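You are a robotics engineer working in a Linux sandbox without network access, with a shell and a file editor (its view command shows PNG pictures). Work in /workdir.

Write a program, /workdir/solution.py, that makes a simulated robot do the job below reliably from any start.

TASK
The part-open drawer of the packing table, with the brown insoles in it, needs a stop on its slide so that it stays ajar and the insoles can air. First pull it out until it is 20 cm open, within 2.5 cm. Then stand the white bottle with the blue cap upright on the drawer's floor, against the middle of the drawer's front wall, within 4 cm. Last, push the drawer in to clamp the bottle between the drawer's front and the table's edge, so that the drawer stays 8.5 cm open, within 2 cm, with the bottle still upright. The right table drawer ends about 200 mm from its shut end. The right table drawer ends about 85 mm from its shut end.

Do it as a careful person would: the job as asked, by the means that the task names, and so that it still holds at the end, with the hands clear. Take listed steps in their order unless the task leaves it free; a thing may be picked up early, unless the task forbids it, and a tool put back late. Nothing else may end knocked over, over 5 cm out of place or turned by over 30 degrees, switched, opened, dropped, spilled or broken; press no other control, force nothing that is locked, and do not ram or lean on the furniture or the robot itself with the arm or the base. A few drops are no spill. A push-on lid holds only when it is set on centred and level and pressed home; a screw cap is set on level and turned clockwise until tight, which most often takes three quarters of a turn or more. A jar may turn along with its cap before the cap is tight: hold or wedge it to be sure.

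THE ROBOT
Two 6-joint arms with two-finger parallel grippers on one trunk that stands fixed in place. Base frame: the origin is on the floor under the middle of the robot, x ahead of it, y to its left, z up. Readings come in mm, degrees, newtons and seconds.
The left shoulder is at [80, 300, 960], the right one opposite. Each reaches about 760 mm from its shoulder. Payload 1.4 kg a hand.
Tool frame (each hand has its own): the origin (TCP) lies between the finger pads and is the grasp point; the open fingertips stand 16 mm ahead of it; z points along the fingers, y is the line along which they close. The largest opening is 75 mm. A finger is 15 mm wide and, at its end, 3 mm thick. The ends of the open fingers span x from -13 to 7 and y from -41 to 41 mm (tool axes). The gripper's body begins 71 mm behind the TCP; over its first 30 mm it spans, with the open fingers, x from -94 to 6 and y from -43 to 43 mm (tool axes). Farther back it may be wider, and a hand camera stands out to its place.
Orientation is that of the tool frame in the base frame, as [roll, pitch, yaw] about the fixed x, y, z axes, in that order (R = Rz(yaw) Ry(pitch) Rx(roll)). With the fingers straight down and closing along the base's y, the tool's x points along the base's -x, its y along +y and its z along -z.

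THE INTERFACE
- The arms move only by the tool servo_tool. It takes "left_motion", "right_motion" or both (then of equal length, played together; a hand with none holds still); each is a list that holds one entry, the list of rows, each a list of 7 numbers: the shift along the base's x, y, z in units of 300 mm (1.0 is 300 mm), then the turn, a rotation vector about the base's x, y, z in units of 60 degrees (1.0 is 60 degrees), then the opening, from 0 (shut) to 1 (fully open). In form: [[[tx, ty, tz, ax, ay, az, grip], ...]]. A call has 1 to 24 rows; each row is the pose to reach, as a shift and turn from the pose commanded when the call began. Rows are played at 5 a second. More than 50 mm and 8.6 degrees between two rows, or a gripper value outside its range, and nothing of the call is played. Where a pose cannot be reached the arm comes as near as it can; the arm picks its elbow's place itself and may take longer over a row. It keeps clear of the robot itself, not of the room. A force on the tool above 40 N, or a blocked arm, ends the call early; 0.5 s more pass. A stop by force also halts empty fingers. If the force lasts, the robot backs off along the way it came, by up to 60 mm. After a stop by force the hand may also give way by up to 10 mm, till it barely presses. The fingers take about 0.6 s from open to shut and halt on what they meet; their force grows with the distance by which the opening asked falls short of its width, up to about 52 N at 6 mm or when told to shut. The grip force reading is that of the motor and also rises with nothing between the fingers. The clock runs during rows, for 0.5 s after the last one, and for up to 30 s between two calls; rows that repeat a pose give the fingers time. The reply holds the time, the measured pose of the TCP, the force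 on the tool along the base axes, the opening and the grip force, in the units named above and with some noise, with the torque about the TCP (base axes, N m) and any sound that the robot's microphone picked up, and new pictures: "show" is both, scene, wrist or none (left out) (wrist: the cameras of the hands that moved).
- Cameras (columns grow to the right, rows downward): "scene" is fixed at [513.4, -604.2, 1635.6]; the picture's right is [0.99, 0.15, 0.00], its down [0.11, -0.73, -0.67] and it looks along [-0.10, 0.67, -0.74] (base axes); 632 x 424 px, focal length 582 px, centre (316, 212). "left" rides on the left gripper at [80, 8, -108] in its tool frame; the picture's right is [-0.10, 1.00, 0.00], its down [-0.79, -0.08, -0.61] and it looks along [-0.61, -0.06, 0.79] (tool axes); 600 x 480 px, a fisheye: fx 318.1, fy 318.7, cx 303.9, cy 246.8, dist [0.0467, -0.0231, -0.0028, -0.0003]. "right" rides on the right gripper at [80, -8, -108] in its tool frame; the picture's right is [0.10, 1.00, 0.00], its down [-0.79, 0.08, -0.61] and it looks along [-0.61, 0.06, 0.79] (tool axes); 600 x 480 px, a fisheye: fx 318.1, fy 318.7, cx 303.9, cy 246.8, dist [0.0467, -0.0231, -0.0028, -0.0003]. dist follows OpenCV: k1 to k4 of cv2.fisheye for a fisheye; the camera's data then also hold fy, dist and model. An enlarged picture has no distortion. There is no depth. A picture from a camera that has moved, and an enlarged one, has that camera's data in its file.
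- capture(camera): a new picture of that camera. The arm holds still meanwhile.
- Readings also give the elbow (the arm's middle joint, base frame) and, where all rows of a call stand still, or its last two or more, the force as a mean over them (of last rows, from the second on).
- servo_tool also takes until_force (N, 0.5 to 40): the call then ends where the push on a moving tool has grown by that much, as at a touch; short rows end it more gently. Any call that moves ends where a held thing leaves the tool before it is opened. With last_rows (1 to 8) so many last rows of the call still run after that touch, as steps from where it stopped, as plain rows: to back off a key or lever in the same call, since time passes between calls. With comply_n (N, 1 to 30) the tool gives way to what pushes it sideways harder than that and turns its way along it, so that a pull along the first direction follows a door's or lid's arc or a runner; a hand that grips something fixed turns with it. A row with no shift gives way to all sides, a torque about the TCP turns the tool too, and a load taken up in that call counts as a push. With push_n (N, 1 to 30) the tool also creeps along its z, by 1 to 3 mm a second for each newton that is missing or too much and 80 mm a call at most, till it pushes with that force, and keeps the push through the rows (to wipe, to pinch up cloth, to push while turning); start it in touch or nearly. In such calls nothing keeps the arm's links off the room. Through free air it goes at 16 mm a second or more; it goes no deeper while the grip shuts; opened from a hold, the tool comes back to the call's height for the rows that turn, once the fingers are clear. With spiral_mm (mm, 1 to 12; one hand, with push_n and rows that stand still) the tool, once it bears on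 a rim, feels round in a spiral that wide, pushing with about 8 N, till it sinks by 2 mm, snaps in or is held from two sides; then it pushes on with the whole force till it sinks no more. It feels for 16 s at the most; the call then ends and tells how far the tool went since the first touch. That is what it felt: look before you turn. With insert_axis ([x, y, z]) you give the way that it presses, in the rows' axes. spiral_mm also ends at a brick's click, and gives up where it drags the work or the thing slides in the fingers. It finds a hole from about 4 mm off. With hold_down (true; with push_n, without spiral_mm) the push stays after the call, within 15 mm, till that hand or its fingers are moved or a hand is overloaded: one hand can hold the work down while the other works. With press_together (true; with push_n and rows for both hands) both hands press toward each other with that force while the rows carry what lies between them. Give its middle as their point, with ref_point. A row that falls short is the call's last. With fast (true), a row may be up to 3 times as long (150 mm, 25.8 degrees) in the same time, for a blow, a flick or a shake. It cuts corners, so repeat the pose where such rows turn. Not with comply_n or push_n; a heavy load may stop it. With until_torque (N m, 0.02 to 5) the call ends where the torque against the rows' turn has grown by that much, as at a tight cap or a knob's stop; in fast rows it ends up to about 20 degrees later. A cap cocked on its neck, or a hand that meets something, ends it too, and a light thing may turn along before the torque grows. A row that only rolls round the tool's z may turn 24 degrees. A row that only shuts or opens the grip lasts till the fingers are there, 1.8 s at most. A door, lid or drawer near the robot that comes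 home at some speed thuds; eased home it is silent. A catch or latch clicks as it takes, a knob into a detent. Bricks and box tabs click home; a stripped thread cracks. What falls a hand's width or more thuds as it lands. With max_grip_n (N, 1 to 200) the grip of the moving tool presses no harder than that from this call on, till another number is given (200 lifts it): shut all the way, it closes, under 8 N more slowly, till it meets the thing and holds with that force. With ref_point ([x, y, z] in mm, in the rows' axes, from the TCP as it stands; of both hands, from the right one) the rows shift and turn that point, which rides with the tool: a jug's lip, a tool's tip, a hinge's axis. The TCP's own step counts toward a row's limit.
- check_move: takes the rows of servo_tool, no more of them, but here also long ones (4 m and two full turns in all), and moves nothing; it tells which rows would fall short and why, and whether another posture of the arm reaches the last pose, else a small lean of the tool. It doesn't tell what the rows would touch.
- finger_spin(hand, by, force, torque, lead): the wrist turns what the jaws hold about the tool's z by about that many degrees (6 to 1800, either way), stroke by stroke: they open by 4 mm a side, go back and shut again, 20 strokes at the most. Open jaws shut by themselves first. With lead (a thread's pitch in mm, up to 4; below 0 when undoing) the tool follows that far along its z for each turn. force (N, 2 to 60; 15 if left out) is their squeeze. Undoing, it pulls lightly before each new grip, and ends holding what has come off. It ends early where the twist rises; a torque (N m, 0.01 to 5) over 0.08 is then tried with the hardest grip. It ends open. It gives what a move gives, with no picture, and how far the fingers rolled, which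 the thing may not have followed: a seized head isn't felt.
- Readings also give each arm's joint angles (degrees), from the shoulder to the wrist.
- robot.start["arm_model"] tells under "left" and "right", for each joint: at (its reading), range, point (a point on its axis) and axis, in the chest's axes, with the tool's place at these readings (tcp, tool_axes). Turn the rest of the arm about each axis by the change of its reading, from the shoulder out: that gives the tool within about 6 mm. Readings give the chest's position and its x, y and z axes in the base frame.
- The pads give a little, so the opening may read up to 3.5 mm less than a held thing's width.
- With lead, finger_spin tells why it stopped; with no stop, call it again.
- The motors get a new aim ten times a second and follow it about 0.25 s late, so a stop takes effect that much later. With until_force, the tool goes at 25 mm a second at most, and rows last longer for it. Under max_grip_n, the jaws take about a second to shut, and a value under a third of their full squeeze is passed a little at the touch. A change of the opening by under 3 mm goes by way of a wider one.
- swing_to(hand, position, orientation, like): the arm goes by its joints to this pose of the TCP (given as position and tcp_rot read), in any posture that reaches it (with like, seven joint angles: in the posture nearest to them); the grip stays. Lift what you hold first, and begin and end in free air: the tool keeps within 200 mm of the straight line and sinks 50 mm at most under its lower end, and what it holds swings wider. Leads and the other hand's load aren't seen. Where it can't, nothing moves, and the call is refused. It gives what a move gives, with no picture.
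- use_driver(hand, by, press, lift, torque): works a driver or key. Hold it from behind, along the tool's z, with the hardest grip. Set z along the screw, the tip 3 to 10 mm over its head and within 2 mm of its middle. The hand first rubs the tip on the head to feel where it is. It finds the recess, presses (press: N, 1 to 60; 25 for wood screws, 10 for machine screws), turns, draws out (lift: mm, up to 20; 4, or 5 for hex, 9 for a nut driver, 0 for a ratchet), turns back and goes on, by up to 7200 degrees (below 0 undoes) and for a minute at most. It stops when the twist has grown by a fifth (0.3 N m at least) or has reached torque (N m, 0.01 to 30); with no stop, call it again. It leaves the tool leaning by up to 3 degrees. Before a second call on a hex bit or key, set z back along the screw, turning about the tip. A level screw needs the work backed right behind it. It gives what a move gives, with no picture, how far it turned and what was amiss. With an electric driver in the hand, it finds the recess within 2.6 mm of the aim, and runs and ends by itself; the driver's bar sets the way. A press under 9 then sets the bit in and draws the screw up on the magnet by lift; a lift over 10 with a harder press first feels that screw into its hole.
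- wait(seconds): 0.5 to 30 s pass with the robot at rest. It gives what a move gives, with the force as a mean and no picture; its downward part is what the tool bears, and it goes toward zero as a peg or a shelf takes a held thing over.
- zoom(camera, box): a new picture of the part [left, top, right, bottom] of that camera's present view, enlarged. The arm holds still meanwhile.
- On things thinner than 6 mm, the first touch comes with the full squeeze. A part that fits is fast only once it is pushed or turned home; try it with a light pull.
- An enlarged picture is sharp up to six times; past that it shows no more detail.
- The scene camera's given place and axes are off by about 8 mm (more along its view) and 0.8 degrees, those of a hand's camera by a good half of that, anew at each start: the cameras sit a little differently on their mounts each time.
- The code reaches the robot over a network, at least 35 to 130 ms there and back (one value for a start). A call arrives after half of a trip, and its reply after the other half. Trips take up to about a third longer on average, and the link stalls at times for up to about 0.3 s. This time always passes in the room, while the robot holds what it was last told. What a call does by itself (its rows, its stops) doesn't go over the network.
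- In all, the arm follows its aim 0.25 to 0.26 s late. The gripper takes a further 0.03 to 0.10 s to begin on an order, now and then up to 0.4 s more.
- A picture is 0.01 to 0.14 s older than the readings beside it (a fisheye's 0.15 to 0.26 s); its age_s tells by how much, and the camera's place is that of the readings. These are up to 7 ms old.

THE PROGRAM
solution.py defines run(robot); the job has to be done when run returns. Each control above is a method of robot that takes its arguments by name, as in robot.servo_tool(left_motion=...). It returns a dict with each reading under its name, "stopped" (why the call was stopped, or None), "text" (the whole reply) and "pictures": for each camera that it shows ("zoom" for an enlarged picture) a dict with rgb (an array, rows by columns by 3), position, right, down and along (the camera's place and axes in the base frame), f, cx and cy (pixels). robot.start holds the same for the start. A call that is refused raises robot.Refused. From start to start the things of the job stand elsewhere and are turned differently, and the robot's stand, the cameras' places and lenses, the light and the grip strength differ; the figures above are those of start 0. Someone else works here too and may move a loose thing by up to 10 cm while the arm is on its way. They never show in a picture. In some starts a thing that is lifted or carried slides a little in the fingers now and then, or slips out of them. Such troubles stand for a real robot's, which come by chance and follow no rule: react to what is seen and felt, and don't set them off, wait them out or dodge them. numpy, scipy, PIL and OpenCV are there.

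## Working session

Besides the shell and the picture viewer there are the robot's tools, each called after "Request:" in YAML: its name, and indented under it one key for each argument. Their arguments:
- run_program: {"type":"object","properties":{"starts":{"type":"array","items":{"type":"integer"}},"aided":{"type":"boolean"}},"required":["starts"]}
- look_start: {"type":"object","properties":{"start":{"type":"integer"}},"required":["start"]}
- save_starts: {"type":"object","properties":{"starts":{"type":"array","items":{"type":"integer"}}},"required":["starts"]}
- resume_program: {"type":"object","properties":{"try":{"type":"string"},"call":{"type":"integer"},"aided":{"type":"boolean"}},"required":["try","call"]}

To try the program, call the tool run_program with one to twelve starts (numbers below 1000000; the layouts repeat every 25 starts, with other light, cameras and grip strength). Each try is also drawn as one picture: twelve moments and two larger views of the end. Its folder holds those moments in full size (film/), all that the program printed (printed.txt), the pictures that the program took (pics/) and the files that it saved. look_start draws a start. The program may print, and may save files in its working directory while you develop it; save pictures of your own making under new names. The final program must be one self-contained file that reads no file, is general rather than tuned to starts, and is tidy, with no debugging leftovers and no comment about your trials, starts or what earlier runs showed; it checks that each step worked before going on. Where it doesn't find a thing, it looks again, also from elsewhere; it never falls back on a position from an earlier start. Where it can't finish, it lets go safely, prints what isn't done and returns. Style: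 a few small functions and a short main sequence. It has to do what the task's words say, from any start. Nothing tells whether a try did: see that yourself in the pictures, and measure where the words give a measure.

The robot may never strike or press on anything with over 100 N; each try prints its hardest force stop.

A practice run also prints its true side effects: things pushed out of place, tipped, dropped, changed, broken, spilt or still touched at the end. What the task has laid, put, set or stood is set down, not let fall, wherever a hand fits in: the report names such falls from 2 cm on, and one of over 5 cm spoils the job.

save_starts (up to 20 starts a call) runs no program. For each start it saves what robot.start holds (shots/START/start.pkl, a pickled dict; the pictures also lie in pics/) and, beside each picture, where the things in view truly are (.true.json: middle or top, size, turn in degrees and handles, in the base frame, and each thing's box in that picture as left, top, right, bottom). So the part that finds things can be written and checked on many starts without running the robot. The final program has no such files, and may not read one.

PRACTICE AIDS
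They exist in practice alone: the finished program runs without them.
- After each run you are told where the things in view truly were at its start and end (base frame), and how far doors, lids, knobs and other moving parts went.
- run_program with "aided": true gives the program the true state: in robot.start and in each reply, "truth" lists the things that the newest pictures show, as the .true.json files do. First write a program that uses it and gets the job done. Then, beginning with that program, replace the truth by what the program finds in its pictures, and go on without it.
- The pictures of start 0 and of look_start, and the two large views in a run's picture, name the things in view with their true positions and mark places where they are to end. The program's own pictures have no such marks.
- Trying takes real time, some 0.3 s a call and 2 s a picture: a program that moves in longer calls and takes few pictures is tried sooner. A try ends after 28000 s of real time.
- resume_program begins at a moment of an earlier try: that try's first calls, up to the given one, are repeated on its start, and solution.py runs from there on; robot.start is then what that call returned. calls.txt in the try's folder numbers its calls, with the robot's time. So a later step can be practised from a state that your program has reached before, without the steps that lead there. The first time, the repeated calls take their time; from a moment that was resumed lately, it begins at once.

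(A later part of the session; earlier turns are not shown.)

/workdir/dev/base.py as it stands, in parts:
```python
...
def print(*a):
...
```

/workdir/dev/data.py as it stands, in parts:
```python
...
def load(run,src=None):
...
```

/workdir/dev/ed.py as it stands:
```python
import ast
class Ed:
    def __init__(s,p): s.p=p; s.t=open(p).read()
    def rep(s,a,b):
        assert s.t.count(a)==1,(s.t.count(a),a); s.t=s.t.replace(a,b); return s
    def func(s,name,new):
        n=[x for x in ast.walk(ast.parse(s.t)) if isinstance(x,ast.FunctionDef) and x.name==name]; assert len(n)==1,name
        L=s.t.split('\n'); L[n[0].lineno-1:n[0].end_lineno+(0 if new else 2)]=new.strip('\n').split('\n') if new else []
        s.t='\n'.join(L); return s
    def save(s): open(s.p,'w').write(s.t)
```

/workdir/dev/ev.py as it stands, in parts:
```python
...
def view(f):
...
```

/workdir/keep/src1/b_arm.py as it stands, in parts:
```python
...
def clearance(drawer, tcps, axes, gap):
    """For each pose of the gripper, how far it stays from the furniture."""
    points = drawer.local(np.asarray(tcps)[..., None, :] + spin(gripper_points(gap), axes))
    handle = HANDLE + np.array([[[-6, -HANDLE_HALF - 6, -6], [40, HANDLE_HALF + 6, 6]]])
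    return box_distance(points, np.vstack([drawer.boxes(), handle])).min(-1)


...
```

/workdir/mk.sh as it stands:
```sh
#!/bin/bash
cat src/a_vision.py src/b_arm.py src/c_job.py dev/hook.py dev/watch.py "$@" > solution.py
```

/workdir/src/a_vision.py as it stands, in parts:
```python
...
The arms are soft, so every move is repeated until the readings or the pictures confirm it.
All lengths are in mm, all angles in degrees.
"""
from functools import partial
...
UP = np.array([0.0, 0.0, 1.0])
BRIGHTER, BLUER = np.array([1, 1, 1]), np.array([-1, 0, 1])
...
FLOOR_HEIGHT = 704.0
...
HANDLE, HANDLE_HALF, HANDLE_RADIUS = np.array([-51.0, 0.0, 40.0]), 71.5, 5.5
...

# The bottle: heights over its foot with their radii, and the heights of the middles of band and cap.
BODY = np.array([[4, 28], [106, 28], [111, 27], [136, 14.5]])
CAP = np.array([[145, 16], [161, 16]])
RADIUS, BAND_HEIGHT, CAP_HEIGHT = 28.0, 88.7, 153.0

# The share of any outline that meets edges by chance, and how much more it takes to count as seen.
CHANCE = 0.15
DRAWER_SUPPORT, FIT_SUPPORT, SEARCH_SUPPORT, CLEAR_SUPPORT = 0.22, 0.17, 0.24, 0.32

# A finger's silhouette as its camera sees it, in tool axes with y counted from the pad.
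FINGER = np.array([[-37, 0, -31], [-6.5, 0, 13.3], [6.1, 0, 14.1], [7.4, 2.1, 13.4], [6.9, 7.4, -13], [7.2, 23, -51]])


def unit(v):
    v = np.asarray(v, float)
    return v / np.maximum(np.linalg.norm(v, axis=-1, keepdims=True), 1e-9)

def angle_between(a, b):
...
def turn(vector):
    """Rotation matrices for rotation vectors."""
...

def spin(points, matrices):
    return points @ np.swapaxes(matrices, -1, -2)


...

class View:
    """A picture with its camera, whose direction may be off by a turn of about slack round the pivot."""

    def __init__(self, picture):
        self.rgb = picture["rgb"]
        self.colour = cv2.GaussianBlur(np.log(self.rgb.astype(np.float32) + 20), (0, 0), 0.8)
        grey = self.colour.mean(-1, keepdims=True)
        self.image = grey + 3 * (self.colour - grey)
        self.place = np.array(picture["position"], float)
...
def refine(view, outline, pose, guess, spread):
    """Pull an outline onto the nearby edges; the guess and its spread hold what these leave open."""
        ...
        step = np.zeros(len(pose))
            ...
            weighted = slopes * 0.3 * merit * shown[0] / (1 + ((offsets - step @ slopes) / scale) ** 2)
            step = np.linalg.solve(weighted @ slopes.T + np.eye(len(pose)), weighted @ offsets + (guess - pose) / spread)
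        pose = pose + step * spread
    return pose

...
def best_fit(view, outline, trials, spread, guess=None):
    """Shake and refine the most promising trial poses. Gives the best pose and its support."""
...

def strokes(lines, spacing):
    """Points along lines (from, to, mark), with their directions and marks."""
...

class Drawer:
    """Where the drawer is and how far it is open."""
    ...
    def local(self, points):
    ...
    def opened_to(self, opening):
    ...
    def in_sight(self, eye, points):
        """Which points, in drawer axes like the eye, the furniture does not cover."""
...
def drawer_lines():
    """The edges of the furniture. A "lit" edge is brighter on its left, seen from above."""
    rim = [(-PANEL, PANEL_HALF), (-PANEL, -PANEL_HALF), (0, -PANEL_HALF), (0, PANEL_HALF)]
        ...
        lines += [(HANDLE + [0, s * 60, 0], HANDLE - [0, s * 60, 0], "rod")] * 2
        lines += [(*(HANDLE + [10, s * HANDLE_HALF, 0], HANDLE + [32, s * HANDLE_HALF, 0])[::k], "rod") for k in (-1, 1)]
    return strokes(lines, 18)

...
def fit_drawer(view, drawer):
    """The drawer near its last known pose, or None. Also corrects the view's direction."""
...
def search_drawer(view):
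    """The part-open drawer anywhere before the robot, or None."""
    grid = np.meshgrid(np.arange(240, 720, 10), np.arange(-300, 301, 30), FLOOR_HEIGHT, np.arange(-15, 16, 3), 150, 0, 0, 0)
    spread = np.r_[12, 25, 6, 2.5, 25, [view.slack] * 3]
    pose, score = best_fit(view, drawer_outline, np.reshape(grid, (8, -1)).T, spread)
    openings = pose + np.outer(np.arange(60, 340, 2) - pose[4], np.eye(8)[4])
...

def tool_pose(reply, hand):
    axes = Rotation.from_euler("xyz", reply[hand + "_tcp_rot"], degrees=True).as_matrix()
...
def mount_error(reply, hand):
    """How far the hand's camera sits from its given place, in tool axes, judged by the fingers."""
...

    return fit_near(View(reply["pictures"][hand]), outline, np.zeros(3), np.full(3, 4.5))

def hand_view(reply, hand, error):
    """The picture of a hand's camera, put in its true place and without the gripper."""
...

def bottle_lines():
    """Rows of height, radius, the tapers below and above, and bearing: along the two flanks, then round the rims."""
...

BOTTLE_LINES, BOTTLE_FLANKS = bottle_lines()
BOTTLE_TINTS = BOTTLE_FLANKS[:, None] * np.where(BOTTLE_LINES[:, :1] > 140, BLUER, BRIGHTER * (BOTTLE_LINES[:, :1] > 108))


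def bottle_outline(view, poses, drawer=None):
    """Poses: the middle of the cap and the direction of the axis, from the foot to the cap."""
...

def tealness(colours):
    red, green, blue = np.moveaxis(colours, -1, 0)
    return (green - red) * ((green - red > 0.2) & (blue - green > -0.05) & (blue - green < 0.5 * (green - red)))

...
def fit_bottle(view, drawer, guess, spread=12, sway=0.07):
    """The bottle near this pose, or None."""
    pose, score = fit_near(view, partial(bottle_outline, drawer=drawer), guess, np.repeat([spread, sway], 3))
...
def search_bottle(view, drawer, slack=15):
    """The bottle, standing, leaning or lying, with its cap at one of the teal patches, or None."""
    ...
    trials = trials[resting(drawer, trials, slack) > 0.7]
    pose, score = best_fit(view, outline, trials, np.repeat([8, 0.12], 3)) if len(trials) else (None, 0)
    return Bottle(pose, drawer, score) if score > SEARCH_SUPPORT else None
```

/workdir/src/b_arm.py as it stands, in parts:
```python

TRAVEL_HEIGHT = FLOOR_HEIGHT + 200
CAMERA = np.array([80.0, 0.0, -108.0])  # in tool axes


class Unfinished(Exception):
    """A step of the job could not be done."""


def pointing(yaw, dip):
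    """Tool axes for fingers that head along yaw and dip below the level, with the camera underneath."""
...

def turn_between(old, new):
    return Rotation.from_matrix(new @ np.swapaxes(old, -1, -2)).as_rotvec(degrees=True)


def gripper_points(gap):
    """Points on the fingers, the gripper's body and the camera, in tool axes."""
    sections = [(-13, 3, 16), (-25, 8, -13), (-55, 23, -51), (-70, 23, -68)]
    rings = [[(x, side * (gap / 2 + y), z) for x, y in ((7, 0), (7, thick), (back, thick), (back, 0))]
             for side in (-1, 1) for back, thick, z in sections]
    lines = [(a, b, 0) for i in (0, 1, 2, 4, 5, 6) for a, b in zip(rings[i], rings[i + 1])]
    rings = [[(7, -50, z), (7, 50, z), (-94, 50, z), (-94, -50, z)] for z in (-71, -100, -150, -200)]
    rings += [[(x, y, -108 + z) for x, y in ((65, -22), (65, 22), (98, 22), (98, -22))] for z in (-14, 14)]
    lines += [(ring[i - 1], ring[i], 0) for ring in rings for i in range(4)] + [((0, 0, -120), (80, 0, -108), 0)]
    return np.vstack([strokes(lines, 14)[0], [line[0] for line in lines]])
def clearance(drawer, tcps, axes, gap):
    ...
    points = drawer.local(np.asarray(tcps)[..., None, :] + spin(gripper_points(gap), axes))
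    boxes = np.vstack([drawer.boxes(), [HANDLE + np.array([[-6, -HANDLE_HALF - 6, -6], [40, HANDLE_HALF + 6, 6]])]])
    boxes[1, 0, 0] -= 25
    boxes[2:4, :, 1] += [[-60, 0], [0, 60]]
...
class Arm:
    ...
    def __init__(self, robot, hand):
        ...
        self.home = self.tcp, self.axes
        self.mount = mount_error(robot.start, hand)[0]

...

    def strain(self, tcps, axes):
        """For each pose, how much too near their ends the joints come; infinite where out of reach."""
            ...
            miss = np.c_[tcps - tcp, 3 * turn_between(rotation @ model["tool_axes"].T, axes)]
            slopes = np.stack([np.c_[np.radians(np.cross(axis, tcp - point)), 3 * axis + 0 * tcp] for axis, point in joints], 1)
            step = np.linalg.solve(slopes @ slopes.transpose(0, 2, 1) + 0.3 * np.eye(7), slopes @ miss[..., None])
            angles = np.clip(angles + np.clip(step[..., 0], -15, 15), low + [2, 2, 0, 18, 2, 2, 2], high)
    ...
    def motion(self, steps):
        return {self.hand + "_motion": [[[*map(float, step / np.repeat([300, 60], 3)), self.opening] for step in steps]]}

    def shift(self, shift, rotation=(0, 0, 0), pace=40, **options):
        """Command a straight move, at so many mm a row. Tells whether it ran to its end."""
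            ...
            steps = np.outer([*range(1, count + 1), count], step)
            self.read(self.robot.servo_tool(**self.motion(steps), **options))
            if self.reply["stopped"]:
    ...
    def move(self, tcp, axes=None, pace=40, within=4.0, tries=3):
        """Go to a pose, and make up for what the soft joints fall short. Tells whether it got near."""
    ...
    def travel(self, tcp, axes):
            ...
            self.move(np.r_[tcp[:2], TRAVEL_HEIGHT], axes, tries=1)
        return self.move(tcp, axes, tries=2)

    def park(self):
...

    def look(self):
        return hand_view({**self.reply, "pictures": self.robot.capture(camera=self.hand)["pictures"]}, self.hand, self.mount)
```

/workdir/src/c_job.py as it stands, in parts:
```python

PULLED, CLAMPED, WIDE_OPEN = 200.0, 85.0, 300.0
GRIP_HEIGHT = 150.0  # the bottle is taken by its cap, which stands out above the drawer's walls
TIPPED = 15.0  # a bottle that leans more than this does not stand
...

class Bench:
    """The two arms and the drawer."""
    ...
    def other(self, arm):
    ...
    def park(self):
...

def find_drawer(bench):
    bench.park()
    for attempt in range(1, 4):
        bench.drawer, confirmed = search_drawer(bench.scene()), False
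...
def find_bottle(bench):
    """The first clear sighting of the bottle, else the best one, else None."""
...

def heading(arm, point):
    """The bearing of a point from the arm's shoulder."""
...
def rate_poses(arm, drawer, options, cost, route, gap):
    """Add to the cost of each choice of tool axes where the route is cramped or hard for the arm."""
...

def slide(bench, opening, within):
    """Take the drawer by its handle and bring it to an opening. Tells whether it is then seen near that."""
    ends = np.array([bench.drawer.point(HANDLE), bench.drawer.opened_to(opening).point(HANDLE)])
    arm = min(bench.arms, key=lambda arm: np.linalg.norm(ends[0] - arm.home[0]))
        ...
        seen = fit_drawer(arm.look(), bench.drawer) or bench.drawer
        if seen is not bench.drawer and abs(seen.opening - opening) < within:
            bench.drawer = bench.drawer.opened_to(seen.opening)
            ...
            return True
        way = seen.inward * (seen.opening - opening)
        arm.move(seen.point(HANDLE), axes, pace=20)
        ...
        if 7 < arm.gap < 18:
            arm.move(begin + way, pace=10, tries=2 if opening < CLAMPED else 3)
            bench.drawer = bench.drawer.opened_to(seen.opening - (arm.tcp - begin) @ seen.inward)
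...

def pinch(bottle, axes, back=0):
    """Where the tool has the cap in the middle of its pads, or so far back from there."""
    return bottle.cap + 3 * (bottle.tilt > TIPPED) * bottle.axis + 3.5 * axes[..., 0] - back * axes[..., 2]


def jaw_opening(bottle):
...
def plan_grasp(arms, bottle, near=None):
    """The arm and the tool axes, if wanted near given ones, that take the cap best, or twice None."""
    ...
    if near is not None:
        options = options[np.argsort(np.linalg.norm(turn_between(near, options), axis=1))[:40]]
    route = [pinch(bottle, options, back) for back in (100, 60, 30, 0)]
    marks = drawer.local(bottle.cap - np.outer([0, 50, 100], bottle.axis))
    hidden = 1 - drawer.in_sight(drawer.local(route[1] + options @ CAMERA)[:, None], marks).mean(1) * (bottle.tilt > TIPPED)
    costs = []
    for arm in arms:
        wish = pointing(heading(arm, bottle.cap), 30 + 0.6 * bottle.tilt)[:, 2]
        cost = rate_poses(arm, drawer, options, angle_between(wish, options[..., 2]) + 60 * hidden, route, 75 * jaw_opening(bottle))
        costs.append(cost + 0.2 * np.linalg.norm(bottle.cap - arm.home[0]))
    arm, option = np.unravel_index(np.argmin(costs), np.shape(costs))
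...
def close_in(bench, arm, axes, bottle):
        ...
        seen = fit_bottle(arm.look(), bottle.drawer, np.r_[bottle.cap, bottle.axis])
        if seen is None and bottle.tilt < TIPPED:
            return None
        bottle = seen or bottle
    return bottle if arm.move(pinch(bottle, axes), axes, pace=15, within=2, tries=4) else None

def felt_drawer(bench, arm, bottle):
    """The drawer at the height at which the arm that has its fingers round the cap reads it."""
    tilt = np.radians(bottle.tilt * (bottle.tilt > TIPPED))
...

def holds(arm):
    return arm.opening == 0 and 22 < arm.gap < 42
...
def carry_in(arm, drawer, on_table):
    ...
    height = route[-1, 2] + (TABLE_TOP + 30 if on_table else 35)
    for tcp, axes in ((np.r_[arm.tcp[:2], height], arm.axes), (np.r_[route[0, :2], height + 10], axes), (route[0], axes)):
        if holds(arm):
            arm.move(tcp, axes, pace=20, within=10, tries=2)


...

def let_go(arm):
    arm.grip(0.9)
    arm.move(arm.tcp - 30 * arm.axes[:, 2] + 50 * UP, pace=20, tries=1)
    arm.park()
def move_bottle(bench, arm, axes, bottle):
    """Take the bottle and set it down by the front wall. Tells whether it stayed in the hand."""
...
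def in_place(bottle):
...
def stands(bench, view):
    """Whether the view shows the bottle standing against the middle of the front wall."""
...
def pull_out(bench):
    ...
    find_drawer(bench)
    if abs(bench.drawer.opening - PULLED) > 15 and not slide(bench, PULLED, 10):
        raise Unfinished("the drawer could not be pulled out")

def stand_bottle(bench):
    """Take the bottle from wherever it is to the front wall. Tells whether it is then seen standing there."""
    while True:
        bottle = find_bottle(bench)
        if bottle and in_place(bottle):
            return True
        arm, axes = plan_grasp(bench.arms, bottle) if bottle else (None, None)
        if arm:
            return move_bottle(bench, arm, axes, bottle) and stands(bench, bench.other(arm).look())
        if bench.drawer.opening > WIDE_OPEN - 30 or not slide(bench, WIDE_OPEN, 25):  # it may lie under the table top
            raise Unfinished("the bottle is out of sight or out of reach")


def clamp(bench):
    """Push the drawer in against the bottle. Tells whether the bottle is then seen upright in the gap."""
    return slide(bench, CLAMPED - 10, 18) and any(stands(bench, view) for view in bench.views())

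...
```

```bash
cd /workdir && cp -r src keep/src2 && python - <<'E'
import sys; sys.path.insert(0,'dev')
from ed import Ed
a=Ed('src/a_vision.py')
a.rep('''All lengths are in mm, all angles in degrees.
''','''A bottle that slips is looked for again and, if it has tipped over, raised by its cap.
All lengths are in mm, all angles in degrees.
''')
a.rep('''# The bottle: heights over its foot with their radii, and the heights of the middles of band and cap.
BODY = np.array([[4, 28], [106, 28], [111, 27], [136, 14.5]])
CAP = np.array([[145, 16], [161, 16]])
RADIUS, BAND_HEIGHT, CAP_HEIGHT = 28.0, 88.7, 153.0
''','''# The bottle: heights over its foot with their radii; for rims also the taper below and above them.
BODY = np.array([[4, 28], [106, 28], [111, 27], [136, 14.5]])
CAP = np.array([[145, 16], [161, 16]])
RIMS = [(2, 27, 50, 0), (84, 28, 0, 0), (93.4, 28, 0, 0), (109, 27.7, 0, -0.5), (140, 16, 0, 0), (161, 16, 0, -50)]
RADIUS, CAP_HEIGHT = 28.0, 153.0
''')
a.rep('''FINGER = np.array([[-37, 0, -31], [-6.5, 0, 13.3], [6.1, 0, 14.1], [7.4, 2.1, 13.4], [6.9, 7.4, -13], [7.2, 23, -51]])


def unit''','''FINGER = np.array([[-37, 0, -31], [-6.5, 0, 13.3], [6.1, 0, 14.1], [7.4, 2.1, 13.4], [6.9, 7.4, -13], [7.2, 23, -51]])


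# Geometry

def unit''')
a.rep('''def spin(points, matrices):
    return points @ np.swapaxes(matrices, -1, -2)
''','''def turn_between(old, new):
    """Rotation vectors that take old axes to new ones."""
    return Rotation.from_matrix(new @ np.swapaxes(old, -1, -2)).as_rotvec(degrees=True)


def upon(axis):
    """The shortest turn that lays the upward direction along axis."""
    return turn(unit(np.cross(UP, axis)) * angle_between(UP, axis))


def spin(points, matrices):
    return points @ np.swapaxes(matrices, -1, -2)
''')
src=a.t
i=src.index('def strokes('); j=src.index('class Drawer:')
strokes=src[i:j]; a.t=src[:i]+'# The drawer\n\n'+src[j:]
a.rep('class View:', strokes+'# Fitting outlines to pictures\n\nclass View:')
a.rep('''            step = np.linalg.solve(weighted @ slopes.T + np.eye(len(pose)), weighted @ offsets + (guess - pose) / spread)
''','''            pull = weighted @ offsets + (guess - pose) / spread
            step = np.linalg.solve(weighted @ slopes.T + np.eye(len(pose)), pull)
''')
a.rep('''        lines += [(*(HANDLE + [10, s * HANDLE_HALF, 0], HANDLE + [32, s * HANDLE_HALF, 0])[::k], "rod") for k in (-1, 1)]
''','''        post = HANDLE + [10, s * HANDLE_HALF, 0], HANDLE + [32, s * HANDLE_HALF, 0]
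        lines += [(*post[::-1], "rod"), (*post, "rod")]
''')
a.rep('''    """The edges of the furniture. A "lit" edge is brighter on its left, seen from above."""''','''    """The furniture's edges, the telling ones twice. A "lit" edge is brighter on its left, seen from above."""''')
a.rep('''    grid = np.meshgrid(np.arange(240, 720, 10), np.arange(-300, 301, 30), FLOOR_HEIGHT, np.arange(-15, 16, 3), 150, 0, 0, 0)
''','''    grid = np.meshgrid(range(240, 720, 10), range(-300, 301, 30), FLOOR_HEIGHT, range(-15, 16, 3), 150, 0, 0, 0)
''')
a.rep('    pose, score = best_fit(view, drawer_outline, np.reshape(grid','    pose, _ = best_fit(view, drawer_outline, np.reshape(grid')
a.rep('"""The part-open drawer anywhere before the robot, or None."""','"""The open drawer anywhere before the robot, or None."""')
a.rep('def tool_pose(','# The hand cameras\n\ndef tool_pose(')
a.rep('outline, np.zeros(3), np.full(3, 4.5))','outline, np.zeros(3), np.full(3, 4.5))[0]')
a.func('bottle_lines','''# The bottle

def bottle_lines():
    """Rows of height, radius, tapers below and above, and side or azimuth; which are flanks; and their tints."""
    sides = [(a, b, (b[1] - a[1]) / (b[0] - a[0])) for part in (BODY, CAP, CAP) for a, b in zip(part, part[1:])]
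    points, _, tapers = strokes(sides, 5)
    flanks = [(*point, taper, taper, side) for point, taper in zip(points, tapers) for side in (-1, 1)]
    lines = np.array(flanks + [(*rim, azimuth) for rim in RIMS for azimuth in range(-170, 180, 20)])
    is_flank = np.arange(len(lines)) < len(flanks)
    on_cap, on_shoulder = lines[:, :1] > BODY[-1, 0], lines[:, :1] > BODY[1, 0] + 2
    return lines, is_flank, is_flank[:, None] * np.where(on_cap, BLUER, BRIGHTER * on_shoulder)
''')
a.rep('''BOTTLE_LINES, BOTTLE_FLANKS = bottle_lines()
BOTTLE_TINTS = BOTTLE_FLANKS[:, None] * np.where(BOTTLE_LINES[:, :1] > 140, BLUER, BRIGHTER * (BOTTLE_LINES[:, :1] > 108))
''','''BOTTLE_LINES, BOTTLE_FLANKS, BOTTLE_TINTS = bottle_lines()
''')
a.func('bottle_outline','''def bottle_outline(view, poses, drawer):
    """Poses: the middle of the cap and the direction of the axis, from the foot to the cap."""
    height, radius, below, above, azimuth = BOTTLE_LINES.T
    axis = unit(poses[:, None, 3:])
    foot = poses[:, None, :3] - CAP_HEIGHT * axis
    eye_height = ((view.place - foot) * axis).sum(-1)
    facing = view.place - foot - eye_height[..., None] * axis
    # The surface below or above a point faces the eye where the cosine of its angle exceeds these.
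    low, high = ((radius - taper * (height - eye_height)) / np.linalg.norm(facing, axis=-1) for taper in (below, above))
    angle = np.where(BOTTLE_FLANKS, azimuth * np.arccos(np.clip(low, -1, 1)), np.radians(azimuth))
    front = np.cos(angle)
    outward = unit(facing) * front[..., None] + np.cross(axis, unit(facing)) * np.sin(angle)[..., None]
    points = foot + height[:, None] * axis + radius[:, None] * outward
    along = np.where(BOTTLE_FLANKS[:, None], azimuth[:, None] * unit(axis + below[:, None] * outward),
                     np.cross(axis, outward))
    printed, rounded = above == below, np.abs(above - below) < 1
    shown = np.select([BOTTLE_FLANKS, printed, rounded],
                      [np.abs(low) < 1, front > low + 0.3, (front > low) ^ (front > high)],
                      (front > low) | (front > high))
    return points, along, shown & drawer.in_sight(drawer.local(view.place), drawer.local(points)), BOTTLE_TINTS
''')
a.rep('''def tealness(colours):
''','''def tealness(colours):
    """How strongly these logarithmic colours are the blue-green of the cap; zero for other hues."""
''')
a.rep('"""The bottle near this pose, or None."""','"""The bottle near this pose, or None. Spread and sway tell how unsure its place and its axis are."""')
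a.rep('''    pose, score = best_fit(view, outline, trials, np.repeat([8, 0.12], 3)) if len(trials) else (None, 0)
''','''    if len(trials) == 0:
        return None
    pose, score = best_fit(view, outline, trials, np.repeat([8, 0.12], 3))
''')
a.save()

b=Ed('src/b_arm.py')
b.rep('''TRAVEL_HEIGHT = FLOOR_HEIGHT + 200
CAMERA = np.array([80.0, 0.0, -108.0])  # in tool axes


class Unfinished(Exception):
    """A step of the job could not be done."""
''','''# The arms

TRAVEL_HEIGHT = FLOOR_HEIGHT + 200
CAMERA = np.array([80.0, 0.0, -108.0])  # in tool axes
''')
b.func('bearing',''); b.func('turn_between','')
b.rep('mount_error(robot.start, hand)[0]','mount_error(robot.start, hand)')
b.rep('''    boxes = np.vstack([drawer.boxes(), [HANDLE + np.array([[-6, -HANDLE_HALF - 6, -6], [40, HANDLE_HALF + 6, 6]])]])
''','''    handle = HANDLE + np.array([[[-6, -HANDLE_HALF - 6, -6], [40, HANDLE_HALF + 6, 6]]])
    boxes = np.vstack([drawer.boxes(), handle])
''')
b.rep('''            slopes = np.stack([np.c_[np.radians(np.cross(axis, tcp - point)), 3 * axis + 0 * tcp] for axis, point in joints], 1)
''','''            slopes = np.stack([np.c_[np.radians(np.cross(axis, tcp - point)), np.broadcast_to(3 * axis, tcp.shape)]
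                               for axis, point in joints], 1)
''')
b.rep('''    def strain(self''','''    def heading(self, point):
        """The yaw at which the arm reaches for a point."""
        return np.degrees(np.arctan2(point[1] - self.home[0][1], point[0]))

    def strain(self''')
b.rep('''        return {self.hand + "_motion": [[[*map(float, step / np.repeat([300, 60], 3)), self.opening] for step in steps]]}
''','''        rows = [[*map(float, step / np.repeat([300, 60], 3)), self.opening] for step in steps]
        return {self.hand + "_motion": [rows]}
''')
b.rep('pace=40, **options):','pace=40):').rep('**self.motion(steps), **options)','**self.motion(steps))')
b.rep('''        return hand_view({**self.reply, "pictures": self.robot.capture(camera=self.hand)["pictures"]}, self.hand, self.mount)
''','''        pictures = self.robot.capture(camera=self.hand)["pictures"]
        return hand_view({**self.reply, "pictures": pictures}, self.hand, self.mount)
''')
b.rep('''    def look(self):''','''    def holds(self):
        """Whether the fingers are shut on something as wide as the cap."""
        return self.opening == 0 and 22 < self.gap < 42

    def look(self):''')
b.rep('        return self.move(tcp, axes, tries=2)\n','        self.move(tcp, axes, tries=2)\n')
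b.save()

c=Ed('src/c_job.py')
c.rep('PULLED, CLAMPED, WIDE_OPEN =','# The job\n\nPULLED, CLAMPED, WIDE_OPEN =')
c.rep('class Bench:','class Unfinished(Exception):\n    """A step of the job could not be done."""\n\n\nclass Bench:')
c.func('upon',''); c.func('heading',''); c.func('holds','')
c.t=c.t.replace('holds(arm)','arm.holds()').replace('heading(arm, ','arm.heading(')
c.rep('''def find_drawer(bench):
''','''def find_drawer(bench):
    """Find the drawer in the scene picture and confirm it with the hands' cameras."""
''')
c.rep('''def slide(bench, opening, within):
    """Take the drawer by its handle and bring it to an opening. Tells whether it is then seen near that."""''','''def slide(bench, opening, press=0):
    """Slide the drawer by its handle to an opening, pressing so far on. Tells whether it is then seen there."""''')
c.rep('bench.drawer.opened_to(opening).point(HANDLE)','bench.drawer.opened_to(opening - press).point(HANDLE)')
c.rep('abs(seen.opening - opening) < within','abs(seen.opening - opening) < 8')
c.rep('way = seen.inward * (seen.opening - opening)','way = seen.inward * (seen.opening - opening + press)')
c.rep('tries=2 if opening < CLAMPED else 3','tries=2 if press else 3')
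c.rep('slide(bench, PULLED, 10)','slide(bench, PULLED)').rep('slide(bench, CLAMPED - 10, 18)','slide(bench, CLAMPED, press=10)')
c.func('pinch','''def pinch(bottle, axes, back=0):
    """Where the tool has the cap in the middle of its pads, or so far back from there."""
    off_shoulder = 3 * bottle.axis * (bottle.tilt > TIPPED)
    return bottle.cap + off_shoulder + 3.5 * axes[..., 0] - back * axes[..., 2]
''')
c.rep('''    hidden = 1 - drawer.in_sight(drawer.local(route[1] + options @ CAMERA)[:, None], marks).mean(1) * (bottle.tilt > TIPPED)
''','''    eyes = drawer.local(route[1] + options @ CAMERA)[:, None]
    hidden = 1 - drawer.in_sight(eyes, marks).mean(1) * (bottle.tilt > TIPPED)
''')
c.rep('''        cost = rate_poses(arm, drawer, options, angle_between(wish, options[..., 2]) + 60 * hidden, route, 75 * jaw_opening(bottle))
''','''        cost = angle_between(wish, options[..., 2]) + 60 * hidden
        cost = rate_poses(arm, drawer, options, cost, route, 75 * jaw_opening(bottle))
''')
c.rep('''        if seen is None and bottle.tilt < TIPPED:
            return None
        bottle = seen or bottle
''','''        if seen is None and bottle.tilt > TIPPED:
            continue
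        if seen is None or np.linalg.norm(seen.cap - bottle.cap) > 30:
            return None
        bottle = seen
''')
c.rep('"""The drawer at the height at which the arm that has its fingers round the cap reads it."""','"""The drawer at the height that the arm at the cap reads for it, and whether the bottle is on the table."""')
c.rep('''    costs = rate_poses(arm, drawer, options, angle_between(options[..., 1], pointing(arm.heading(route[-1]), 0)[:, 1]), route, arm.gap)
''','''    askew = angle_between(options[..., 1], pointing(arm.heading(route[-1]), 0)[:, 1])
    costs = rate_poses(arm, drawer, options, askew, route, arm.gap)
''')
c.rep('''    for tcp, axes in ((np.r_[arm.tcp[:2], height], arm.axes), (np.r_[route[0, :2], height + 10], axes), (route[0], axes)):
        if arm.holds():
            arm.move(tcp, axes, pace=20, within=10, tries=2)
''','''    for pose in (np.r_[arm.tcp[:2], height], arm.axes), (np.r_[route[0, :2], height + 10], axes), (route[0], axes):
        if arm.holds():
            arm.move(*pose, pace=20, within=10, tries=2)
''')
c.rep('''def let_go(arm):
''','''def let_go(arm):
    """Open the fingers, draw them off the cap and park."""
''')
c.func('stand_bottle','''def stand_bottle(bench):
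    """Take the bottle from wherever it is to the front wall. Tells whether it is then seen standing there."""
    bottle = find_bottle(bench)
    if bottle and in_place(bottle):
        return True
    arm, axes = plan_grasp(bench.arms, bottle) if bottle else (None, None)
    if arm:
        return move_bottle(bench, arm, axes, bottle) and stands(bench, bench.other(arm).look())
    if bench.drawer.opening < WIDE_OPEN - 30 and slide(bench, WIDE_OPEN):  # the table top may cover it
        return stand_bottle(bench)
    raise Unfinished("the bottle is out of sight or out of reach")
''')
c.save()
E
cat src/a_vision.py src/b_arm.py src/c_job.py > solution.py; awk 'length>120{print FILENAME": "FNR": "length}' src/*.py; python -m pyflakes solution.py 2>&1 | head; python - <<'E'
import sys,pickle,numpy as np
sys.path.insert(0,'/workdir'); sys.path.insert(0,'/workdir/keep')
import solution as n, safe1 as o
st=pickle.load(open('/workdir/shots/3/start.pkl','rb'))
for m in (o,n):
    v=m.View(st['pictures']['scene']); d=m.search_drawer(v); b=m.search_bottle(v,d); print(d.pose.round(2),b.cap.round(2),b.score)
print(np.abs(n.BOTTLE_LINES-o.BOTTLE_LINES).max(),(n.BOTTLE_TINTS!=o.BOTTLE_TINTS).sum())
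E
sed -n '/^# The job/,$p' solution.py
```

```text
python3.13: No module named pyflakes
[ 5.3818e+02  7.3760e+01  7.0550e+02 -4.3000e-01  1.4259e+02] [706.2   16.53 997.26] 0.47012301384474714
[ 5.3818e+02  7.3760e+01  7.0550e+02 -4.3000e-01  1.4259e+02] [706.2   16.53 997.26] 0.47012301384474714
0.0 0
# The job

PULLED, CLAMPED, WIDE_OPEN = 200.0, 85.0, 300.0
GRIP_HEIGHT = 150.0  # the bottle is taken by its cap, which stands out above the drawer's walls
TIPPED = 15.0  # a bottle that leans more than this does not stand
GRASPS = np.array([pointing(yaw, dip) for yaw in range(0, 360, 10) for dip in range(-30, 211, 10)])


class Unfinished(Exception):
    """A step of the job could not be done."""


class Bench:
    """The two arms and the drawer."""

    def __init__(self, robot):
        self.robot, self.drawer = robot, None
        self.arms = [Arm(robot, "right"), Arm(robot, "left")]

    def scene(self):
        return View(self.robot.capture(camera="scene")["pictures"]["scene"])

    def other(self, arm):
        return self.arms[arm is self.arms[0]]

    def park(self):
        for arm in self.arms:
            arm.park()

    def peer(self, arm):
        """A picture along the inside of the front wall."""
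        arm.opening = 1.0
        arm.travel(self.drawer.point([45, arm.side * 170, 205]), pointing(self.drawer.pose[3] - arm.side * 90, 58))
        return arm.look()

    def views(self):
        """Pictures of the drawer and the table from one place after another."""
        self.park()
        yield self.scene()
        for arm in self.arms:
            yield self.peer(arm)
            arm.travel(self.drawer.point([self.drawer.edge - 130, arm.side * 130, 330]), pointing(-arm.side * 25, 40))
            yield arm.look()
            arm.park()


def find_drawer(bench):
    """Find the drawer in the scene picture and confirm it with the hands' cameras."""
    bench.park()
    for attempt in range(1, 4):
        bench.drawer, confirmed = search_drawer(bench.scene()), False
        for arm in bench.arms:
            seen = bench.drawer and fit_drawer(arm.look(), bench.drawer)
            if seen:
                bench.drawer, confirmed = seen, True
        if confirmed:
            return
        for arm in bench.arms:
            arm.move(arm.home[0] + attempt * np.array([-30, 50 * arm.side, 0]))
    raise Unfinished("the drawer was not found")


def sight_bottle(bench, view, last=None):
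    """The bottle anywhere in the view or, with its cap hidden, where it was last seen; else None."""
    drawer = fit_drawer(view, bench.drawer)
    bottle = search_bottle(view, drawer) if drawer else search_bottle(view, bench.drawer, slack=30)
    if drawer and last and not bottle:
        return fit_bottle(view, drawer, np.r_[drawer.point(last.drawer.local(last.cap)), last.axis], 8)
    return bottle


def find_bottle(bench):
    """The first clear sighting of the bottle, else the best one, else None."""
    sightings = []
    for view in bench.views():
        sightings += filter(None, [sight_bottle(bench, view)])
        if sightings and sightings[-1].score > CLEAR_SUPPORT:
            break
    return max(sightings, key=lambda bottle: bottle.score, default=None)


def rate_poses(arm, drawer, options, cost, route, gap):
    """Add to the cost of each choice of tool axes where the route is cramped or hard for the arm."""
    room = np.min([clearance(drawer, tcp, options, gap) for tcp in route], axis=0)
    cost = cost - 4 * np.minimum(room, 15) - 6 * np.minimum(room, 3)
    cost[(room < -8) | (cost > 150)] = np.inf
    for tcp, most in ((route[-1], np.inf), (route[0], 60), (route[-1] + 80 * UP, 60)):
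        left = np.isfinite(cost)
        if left.any():
            cost[left] += np.minimum(arm.strain(np.broadcast_to(tcp, (len(cost), 3))[left], options[left]), most)
    return cost


def slide(bench, opening, press=0):
    """Slide the drawer by its handle to an opening, pressing so far on. Tells whether it is then seen there."""
    ends = np.array([bench.drawer.point(HANDLE), bench.drawer.opened_to(opening - press).point(HANDLE)])
    arm = min(bench.arms, key=lambda arm: np.linalg.norm(ends[0] - arm.home[0]))
    leans = [bench.drawer.axes @ turn([0, -19, 0]) @ pointing(-arm.side * 90, dip) for dip in (73, 83, 63, 93, 53)]
    axes = min(leans, key=lambda axes: arm.strain(ends, np.array([axes, axes])).sum())
    bench.park()
    arm.opening = 0.55
    arm.travel(ends[0] - 130 * axes[:, 2], axes)
    for attempt in range(4):
        seen = fit_drawer(arm.look(), bench.drawer) or bench.drawer
        if seen is not bench.drawer and abs(seen.opening - opening) < 8:
            bench.drawer = bench.drawer.opened_to(seen.opening)
            arm.park()
            return True
        way = seen.inward * (seen.opening - opening + press)
        arm.move(seen.point(HANDLE), axes, pace=20)
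        arm.grip(0)
        begin = arm.tcp
        if 7 < arm.gap < 18:
            arm.move(begin + way, pace=10, tries=2 if press else 3)
            bench.drawer = bench.drawer.opened_to(seen.opening - (arm.tcp - begin) @ seen.inward)
            arm.shift(-12 * unit(way))
        arm.grip(0.55)
        arm.move(arm.tcp - 130 * axes[:, 2], axes, tries=2)
    return False


def pinch(bottle, axes, back=0):
    """Where the tool has the cap in the middle of its pads, or so far back from there."""
    off_shoulder = 3 * bottle.axis * (bottle.tilt > TIPPED)
    return bottle.cap + off_shoulder + 3.5 * axes[..., 0] - back * axes[..., 2]


def jaw_opening(bottle):
    return 0.62 if bottle.tilt > TIPPED else 1.0


def plan_grasp(arms, bottle, near=None):
    """The arm and the tool axes, if wanted near given ones, that take the cap best, or twice None."""
    drawer, options = bottle.drawer, upon(bottle.axis if bottle.tilt > TIPPED else UP) @ GRASPS
    options = options[(options[:, 2, 2] < 0.05) & (np.abs(options[:, 2, 1]) < 0.6)]
    if near is not None:
        options = options[np.argsort(np.linalg.norm(turn_between(near, options), axis=1))[:40]]
    route = [pinch(bottle, options, back) for back in (100, 60, 30, 0)]
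    marks = drawer.local(bottle.cap - np.outer([0, 50, 100], bottle.axis))
    eyes = drawer.local(route[1] + options @ CAMERA)[:, None]
    hidden = 1 - drawer.in_sight(eyes, marks).mean(1) * (bottle.tilt > TIPPED)
    costs = []
    for arm in arms:
        wish = pointing(arm.heading(bottle.cap), 30 + 0.6 * bottle.tilt)[:, 2]
        cost = angle_between(wish, options[..., 2]) + 60 * hidden
        cost = rate_poses(arm, drawer, options, cost, route, 75 * jaw_opening(bottle))
        costs.append(cost + 0.2 * np.linalg.norm(bottle.cap - arm.home[0]))
    arm, option = np.unravel_index(np.argmin(costs), np.shape(costs))
    return (arms[arm], options[option]) if np.isfinite(np.min(costs)) else (None, None)


def close_in(bench, arm, axes, bottle):
    """Bring the open fingers round the cap, looking on the way. Gives the bottle as last seen, or None."""
    arm.opening = jaw_opening(bottle)
    arm.travel(np.maximum(pinch(bottle, axes, 120), [-np.inf, -np.inf, TRAVEL_HEIGHT]), axes)
    bottle = sight_bottle(bench, arm.look(), bottle)
    axes = bottle and plan_grasp([arm], bottle, axes)[1]
    if axes is None:
        return None
    arm.opening = jaw_opening(bottle)
    for back in (100, 45, 0) if bottle.tilt < TIPPED else (100, 60):
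        if not arm.move(pinch(bottle, axes, back), axes, pace=20, within=3):
            return None
        seen = fit_bottle(arm.look(), bottle.drawer, np.r_[bottle.cap, bottle.axis])
        if seen is None and bottle.tilt > TIPPED:
            continue
        if seen is None or np.linalg.norm(seen.cap - bottle.cap) > 30:
            return None
        bottle = seen
    return bottle if arm.move(pinch(bottle, axes), axes, pace=15, within=2, tries=4) else None


def felt_drawer(bench, arm, bottle):
    """The drawer at the height that the arm at the cap reads for it, and whether the bottle is on the table."""
    tilt = np.radians(bottle.tilt * (bottle.tilt > TIPPED))
    surface = arm.tcp[2] - GRIP_HEIGHT * np.cos(tilt) - RADIUS * np.sin(tilt)
    on_table = surface > bench.drawer.origin[2] + TABLE_TOP / 2
    return Drawer([*bench.drawer.origin[:2], surface - TABLE_TOP * on_table, *bench.drawer.pose[3:]]), on_table


def raise_upright(arm, drawer, bottle, on_table):
    """Raise a tipped bottle by its cap, held so lightly that it swings round and comes to hang."""
    arm.grip(0, force=5)
    x, y, _ = drawer.local((bottle.foot + bottle.cap) / 2)
    place = [max(x, drawer.edge + 30), y, TABLE_TOP] if on_table else [85, np.clip(y, -130, 130), 0]
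    begin, end, axes = arm.tcp, drawer.point(place) + (GRIP_HEIGHT + 30) * UP, arm.axes
    rotation = turn_between(axes, pointing(arm.heading(end), 45))
    for part in (0.25, 0.45, 0.65, 0.85, 1):
        if arm.holds():
            shares = [1 - np.cos(part * np.pi / 2)] * 2 + [np.sin(part * np.pi / 2)]
            arm.move(begin + (end - begin) * shares, turn(rotation * part ** 4) @ axes, pace=12, within=10, tries=2)


def carry_in(arm, drawer, on_table):
    """Lift the bottle and take it to hang over the drawer's floor, clear of the walls."""
    route = drawer.point([[70, 0, GRIP_HEIGHT + 45], [45, 0, GRIP_HEIGHT + 25], [RADIUS, 0, GRIP_HEIGHT]])
    options = turn(np.outer(range(-60, 61, 5), UP)) @ arm.axes
    askew = angle_between(options[..., 1], pointing(arm.heading(route[-1]), 0)[:, 1])
    costs = rate_poses(arm, drawer, options, askew, route, arm.gap)
    axes = options[np.argmin(costs)] if np.isfinite(costs.min()) else arm.axes
    height = route[-1, 2] + (TABLE_TOP + 30 if on_table else 35)
    for pose in (np.r_[arm.tcp[:2], height], arm.axes), (np.r_[route[0, :2], height + 10], axes), (route[0], axes):
        if arm.holds():
            arm.move(*pose, pace=20, within=10, tries=2)


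def line_up(bench, arm, drawer):
    """Steer the hanging bottle upright to the front wall by the other hand's camera. Gives its foot's height."""
    watcher = bench.other(arm)
    view = bench.peer(watcher)
    seen = fit_drawer(view, bench.drawer) or bench.drawer
    place, axes, offset = view.place, view.axes, seen.origin - drawer.origin + (CAP_HEIGHT - GRIP_HEIGHT) * UP
    for x, height, sway in ((45, 30, 0.18), (RADIUS + 5, 22, 0.06), (RADIUS, 18, 0.04), (RADIUS, 18, 0.04)):
        view.place, view.axes = place, axes
        guess = np.r_[arm.tcp + offset, UP]
        bottle = fit_bottle(view, seen, guess, 8, sway) or Bottle(guess, seen)
        offset = (offset + bottle.cap - arm.tcp) / 2
        cap, foot = seen.local(bottle.cap), seen.local(bottle.foot)
        if not arm.holds() or max(abs(cap[0] - x), abs(foot[0] - x)) < 3 and x < RADIUS + 3:
            break
        way = [x - cap[0], -drawer.local(arm.tcp)[1], height - foot[2]]
        arm.move(arm.tcp + drawer.axes @ way, upon(bottle.axis).T @ arm.axes, pace=8, within=3, tries=2)
        view = watcher.look()
    return seen.local(arm.tcp + offset)[2] - CAP_HEIGHT


def lower(arm, height):
    """Go down in ever shorter steps until the floor takes the bottle."""
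    floor = arm.tcp[2] - height
    for _ in range(16):
        above = arm.tcp[2] - floor
        step = np.clip(above / 2, 2.5, 10)
        if above < -15 or not arm.holds() or not arm.shift(-step * UP, pace=4):
            return
        if above < 8 and arm.tcp[2] - floor > above - 0.4 * step:
            return


def let_go(arm):
    """Open the fingers, draw them off the cap and park."""
    arm.grip(0.9)
    arm.move(arm.tcp - 30 * arm.axes[:, 2] + 50 * UP, pace=20, tries=1)
    arm.park()


def move_bottle(bench, arm, axes, bottle):
    """Take the bottle and set it down by the front wall. Tells whether it stayed in the hand."""
    bench.park()
    bottle = close_in(bench, arm, axes, bottle)
    if bottle is None:
        return False
    drawer, on_table = felt_drawer(bench, arm, bottle)
    if bottle.tilt > TIPPED:
        raise_upright(arm, drawer, bottle, on_table)
    arm.grip(0, force=18 if bottle.tilt > TIPPED else 200)
    carry_in(arm, drawer, on_table)
    if arm.holds():
        lower(arm, line_up(bench, arm, drawer))
    held = arm.holds()
    let_go(arm)
    return held


def in_place(bottle):
    x, y, z = bottle.drawer.local(bottle.foot)
    return bottle.tilt < 10 and x < RADIUS + 20 and abs(y) < 28 and abs(z) < 15


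def stands(bench, view):
    """Whether the view shows the bottle standing against the middle of the front wall."""
    drawer = fit_drawer(view, bench.drawer)
    bottle = drawer and fit_bottle(view, drawer, np.r_[drawer.point([RADIUS + 5, 0, CAP_HEIGHT]), UP], 8)
    return bool(bottle) and in_place(bottle)


def pull_out(bench):
    """Find the drawer and pull it out to take the bottle."""
    find_drawer(bench)
    if abs(bench.drawer.opening - PULLED) > 15 and not slide(bench, PULLED):
        raise Unfinished("the drawer could not be pulled out")


def stand_bottle(bench):
    """Take the bottle from wherever it is to the front wall. Tells whether it is then seen standing there."""
    bottle = find_bottle(bench)
    if bottle and in_place(bottle):
        return True
    arm, axes = plan_grasp(bench.arms, bottle) if bottle else (None, None)
    if arm:
        return move_bottle(bench, arm, axes, bottle) and stands(bench, bench.other(arm).look())
    if bench.drawer.opening < WIDE_OPEN - 30 and slide(bench, WIDE_OPEN):  # the table top may cover it
        return stand_bottle(bench)
    raise Unfinished("the bottle is out of sight or out of reach")


def clamp(bench):
    """Push the drawer in against the bottle. Tells whether the bottle is then seen upright in the gap."""
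    return slide(bench, CLAMPED, press=10) and any(stands(bench, view) for view in bench.views())


def run(robot):
    bench = Bench(robot)
    try:
        for attempt in range(10):
            pull_out(bench)
            if stand_bottle(bench) and clamp(bench):
                break
        else:
            raise Unfinished("the bottle is not clamped upright in the drawer")
    except (Unfinished, robot.Refused) as reason:
        print("Not done:", reason)
    bench.park()
```

```bash
cd /workdir && ls shots | tr '\n' ' ' && cat > dev/hs.py <<'E'
import sys,pickle,json,time,numpy as np
sys.path.insert(0,'/workdir'); import solution as m
from multiprocessing import Pool
np.set_printoptions(precision=0,suppress=True)
def f(s):
    st=pickle.load(open(f'/workdir/shots/{s}/start.pkl','rb')); d=m.search_drawer(m.View(st['pictures']['scene'])); out=[s]
    for h in('right','left'):
        t=time.process_time(); e=m.search_drawer(m.hand_view(st,h,m.mount_error(st,h))); out+=[e and ('ok' if np.abs(e.pose-d.pose).max()<20 else str(e.pose-d.pose))]
    return out
import os
with Pool(4) as p: print(*p.map(f,sorted(map(int,os.listdir('/workdir/shots')))[:40]))
E
timeout 550 python dev/hs.py
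```

```text
0 1 10 11 12 13 14 15 16 17 18 19 2 20 21 22 23 24 3 4 5 6 7 8 9 [0, 'ok', 'ok'] [1, 'ok', 'ok'] [2, 'ok', '[36.  3.  8.  7. -2.]'] [3, '[-59.   7.  -2.   7. -16.]', 'ok'] [4, 'ok', 'ok'] [5, 'ok', '[27.  6.  2.  4. -0.]'] [6, 'ok', '[-21.   0.   4.  -4.   1.]'] [7, '[-27.   6.  -2.   4.  -8.]', 'ok'] [8, 'ok', 'ok'] [9, '[-50. -27.  -3.   7.   0.]', 'ok'] [10, 'ok', 'ok'] [11, 'ok', '[ 23. -10. -11.   3.   3.]'] [12, 'ok', 'ok'] [13, 'ok', 'ok'] [14, '[-10. -26.   5.   0.  -8.]', '[ -1. -22.   0.   0.  -3.]'] [15, 'ok', 'ok'] [16, 'ok', 'ok'] [17, '[-21.   6.  -3.   7.   2.]', 'ok'] [18, 'ok', '[-28.  -2.  -4.  -6.  -1.]'] [19, 'ok', 'ok'] [20, 'ok', 'ok'] [21, 'ok', 'ok'] [22, 'ok', 'ok'] [23, '[-29.  11.   3.   4. -12.]', 'ok'] [24, 'ok', '[-21.  -5.   5.  -1.  -3.]']
```

```bash
cd /workdir && python - <<'E'
import sys; sys.path.insert(0,'dev')
from ed import Ed
c=Ed('src/c_job.py')
c.rep('seen = bench.drawer and fit_drawer(arm.look(), bench.drawer)','seen = fit_drawer(arm.look(), bench.drawer) if bench.drawer else search_drawer(arm.look())')
c.rep('"""Find the drawer in the scene picture and confirm it with the hands\' cameras."""','"""Find the drawer in the scene picture and confirm it, or else find it, with the hands\' cameras."""')
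c.save()
E
echo "def bearing(v): return np.degrees(np.arctan2(v[1],v[0]))" >> dev/hook.py
cat src/a_vision.py src/b_arm.py src/c_job.py > solution.py; python -c "import solution"; cp solution.py keep/clean2.py
```

```text
(no output)
```

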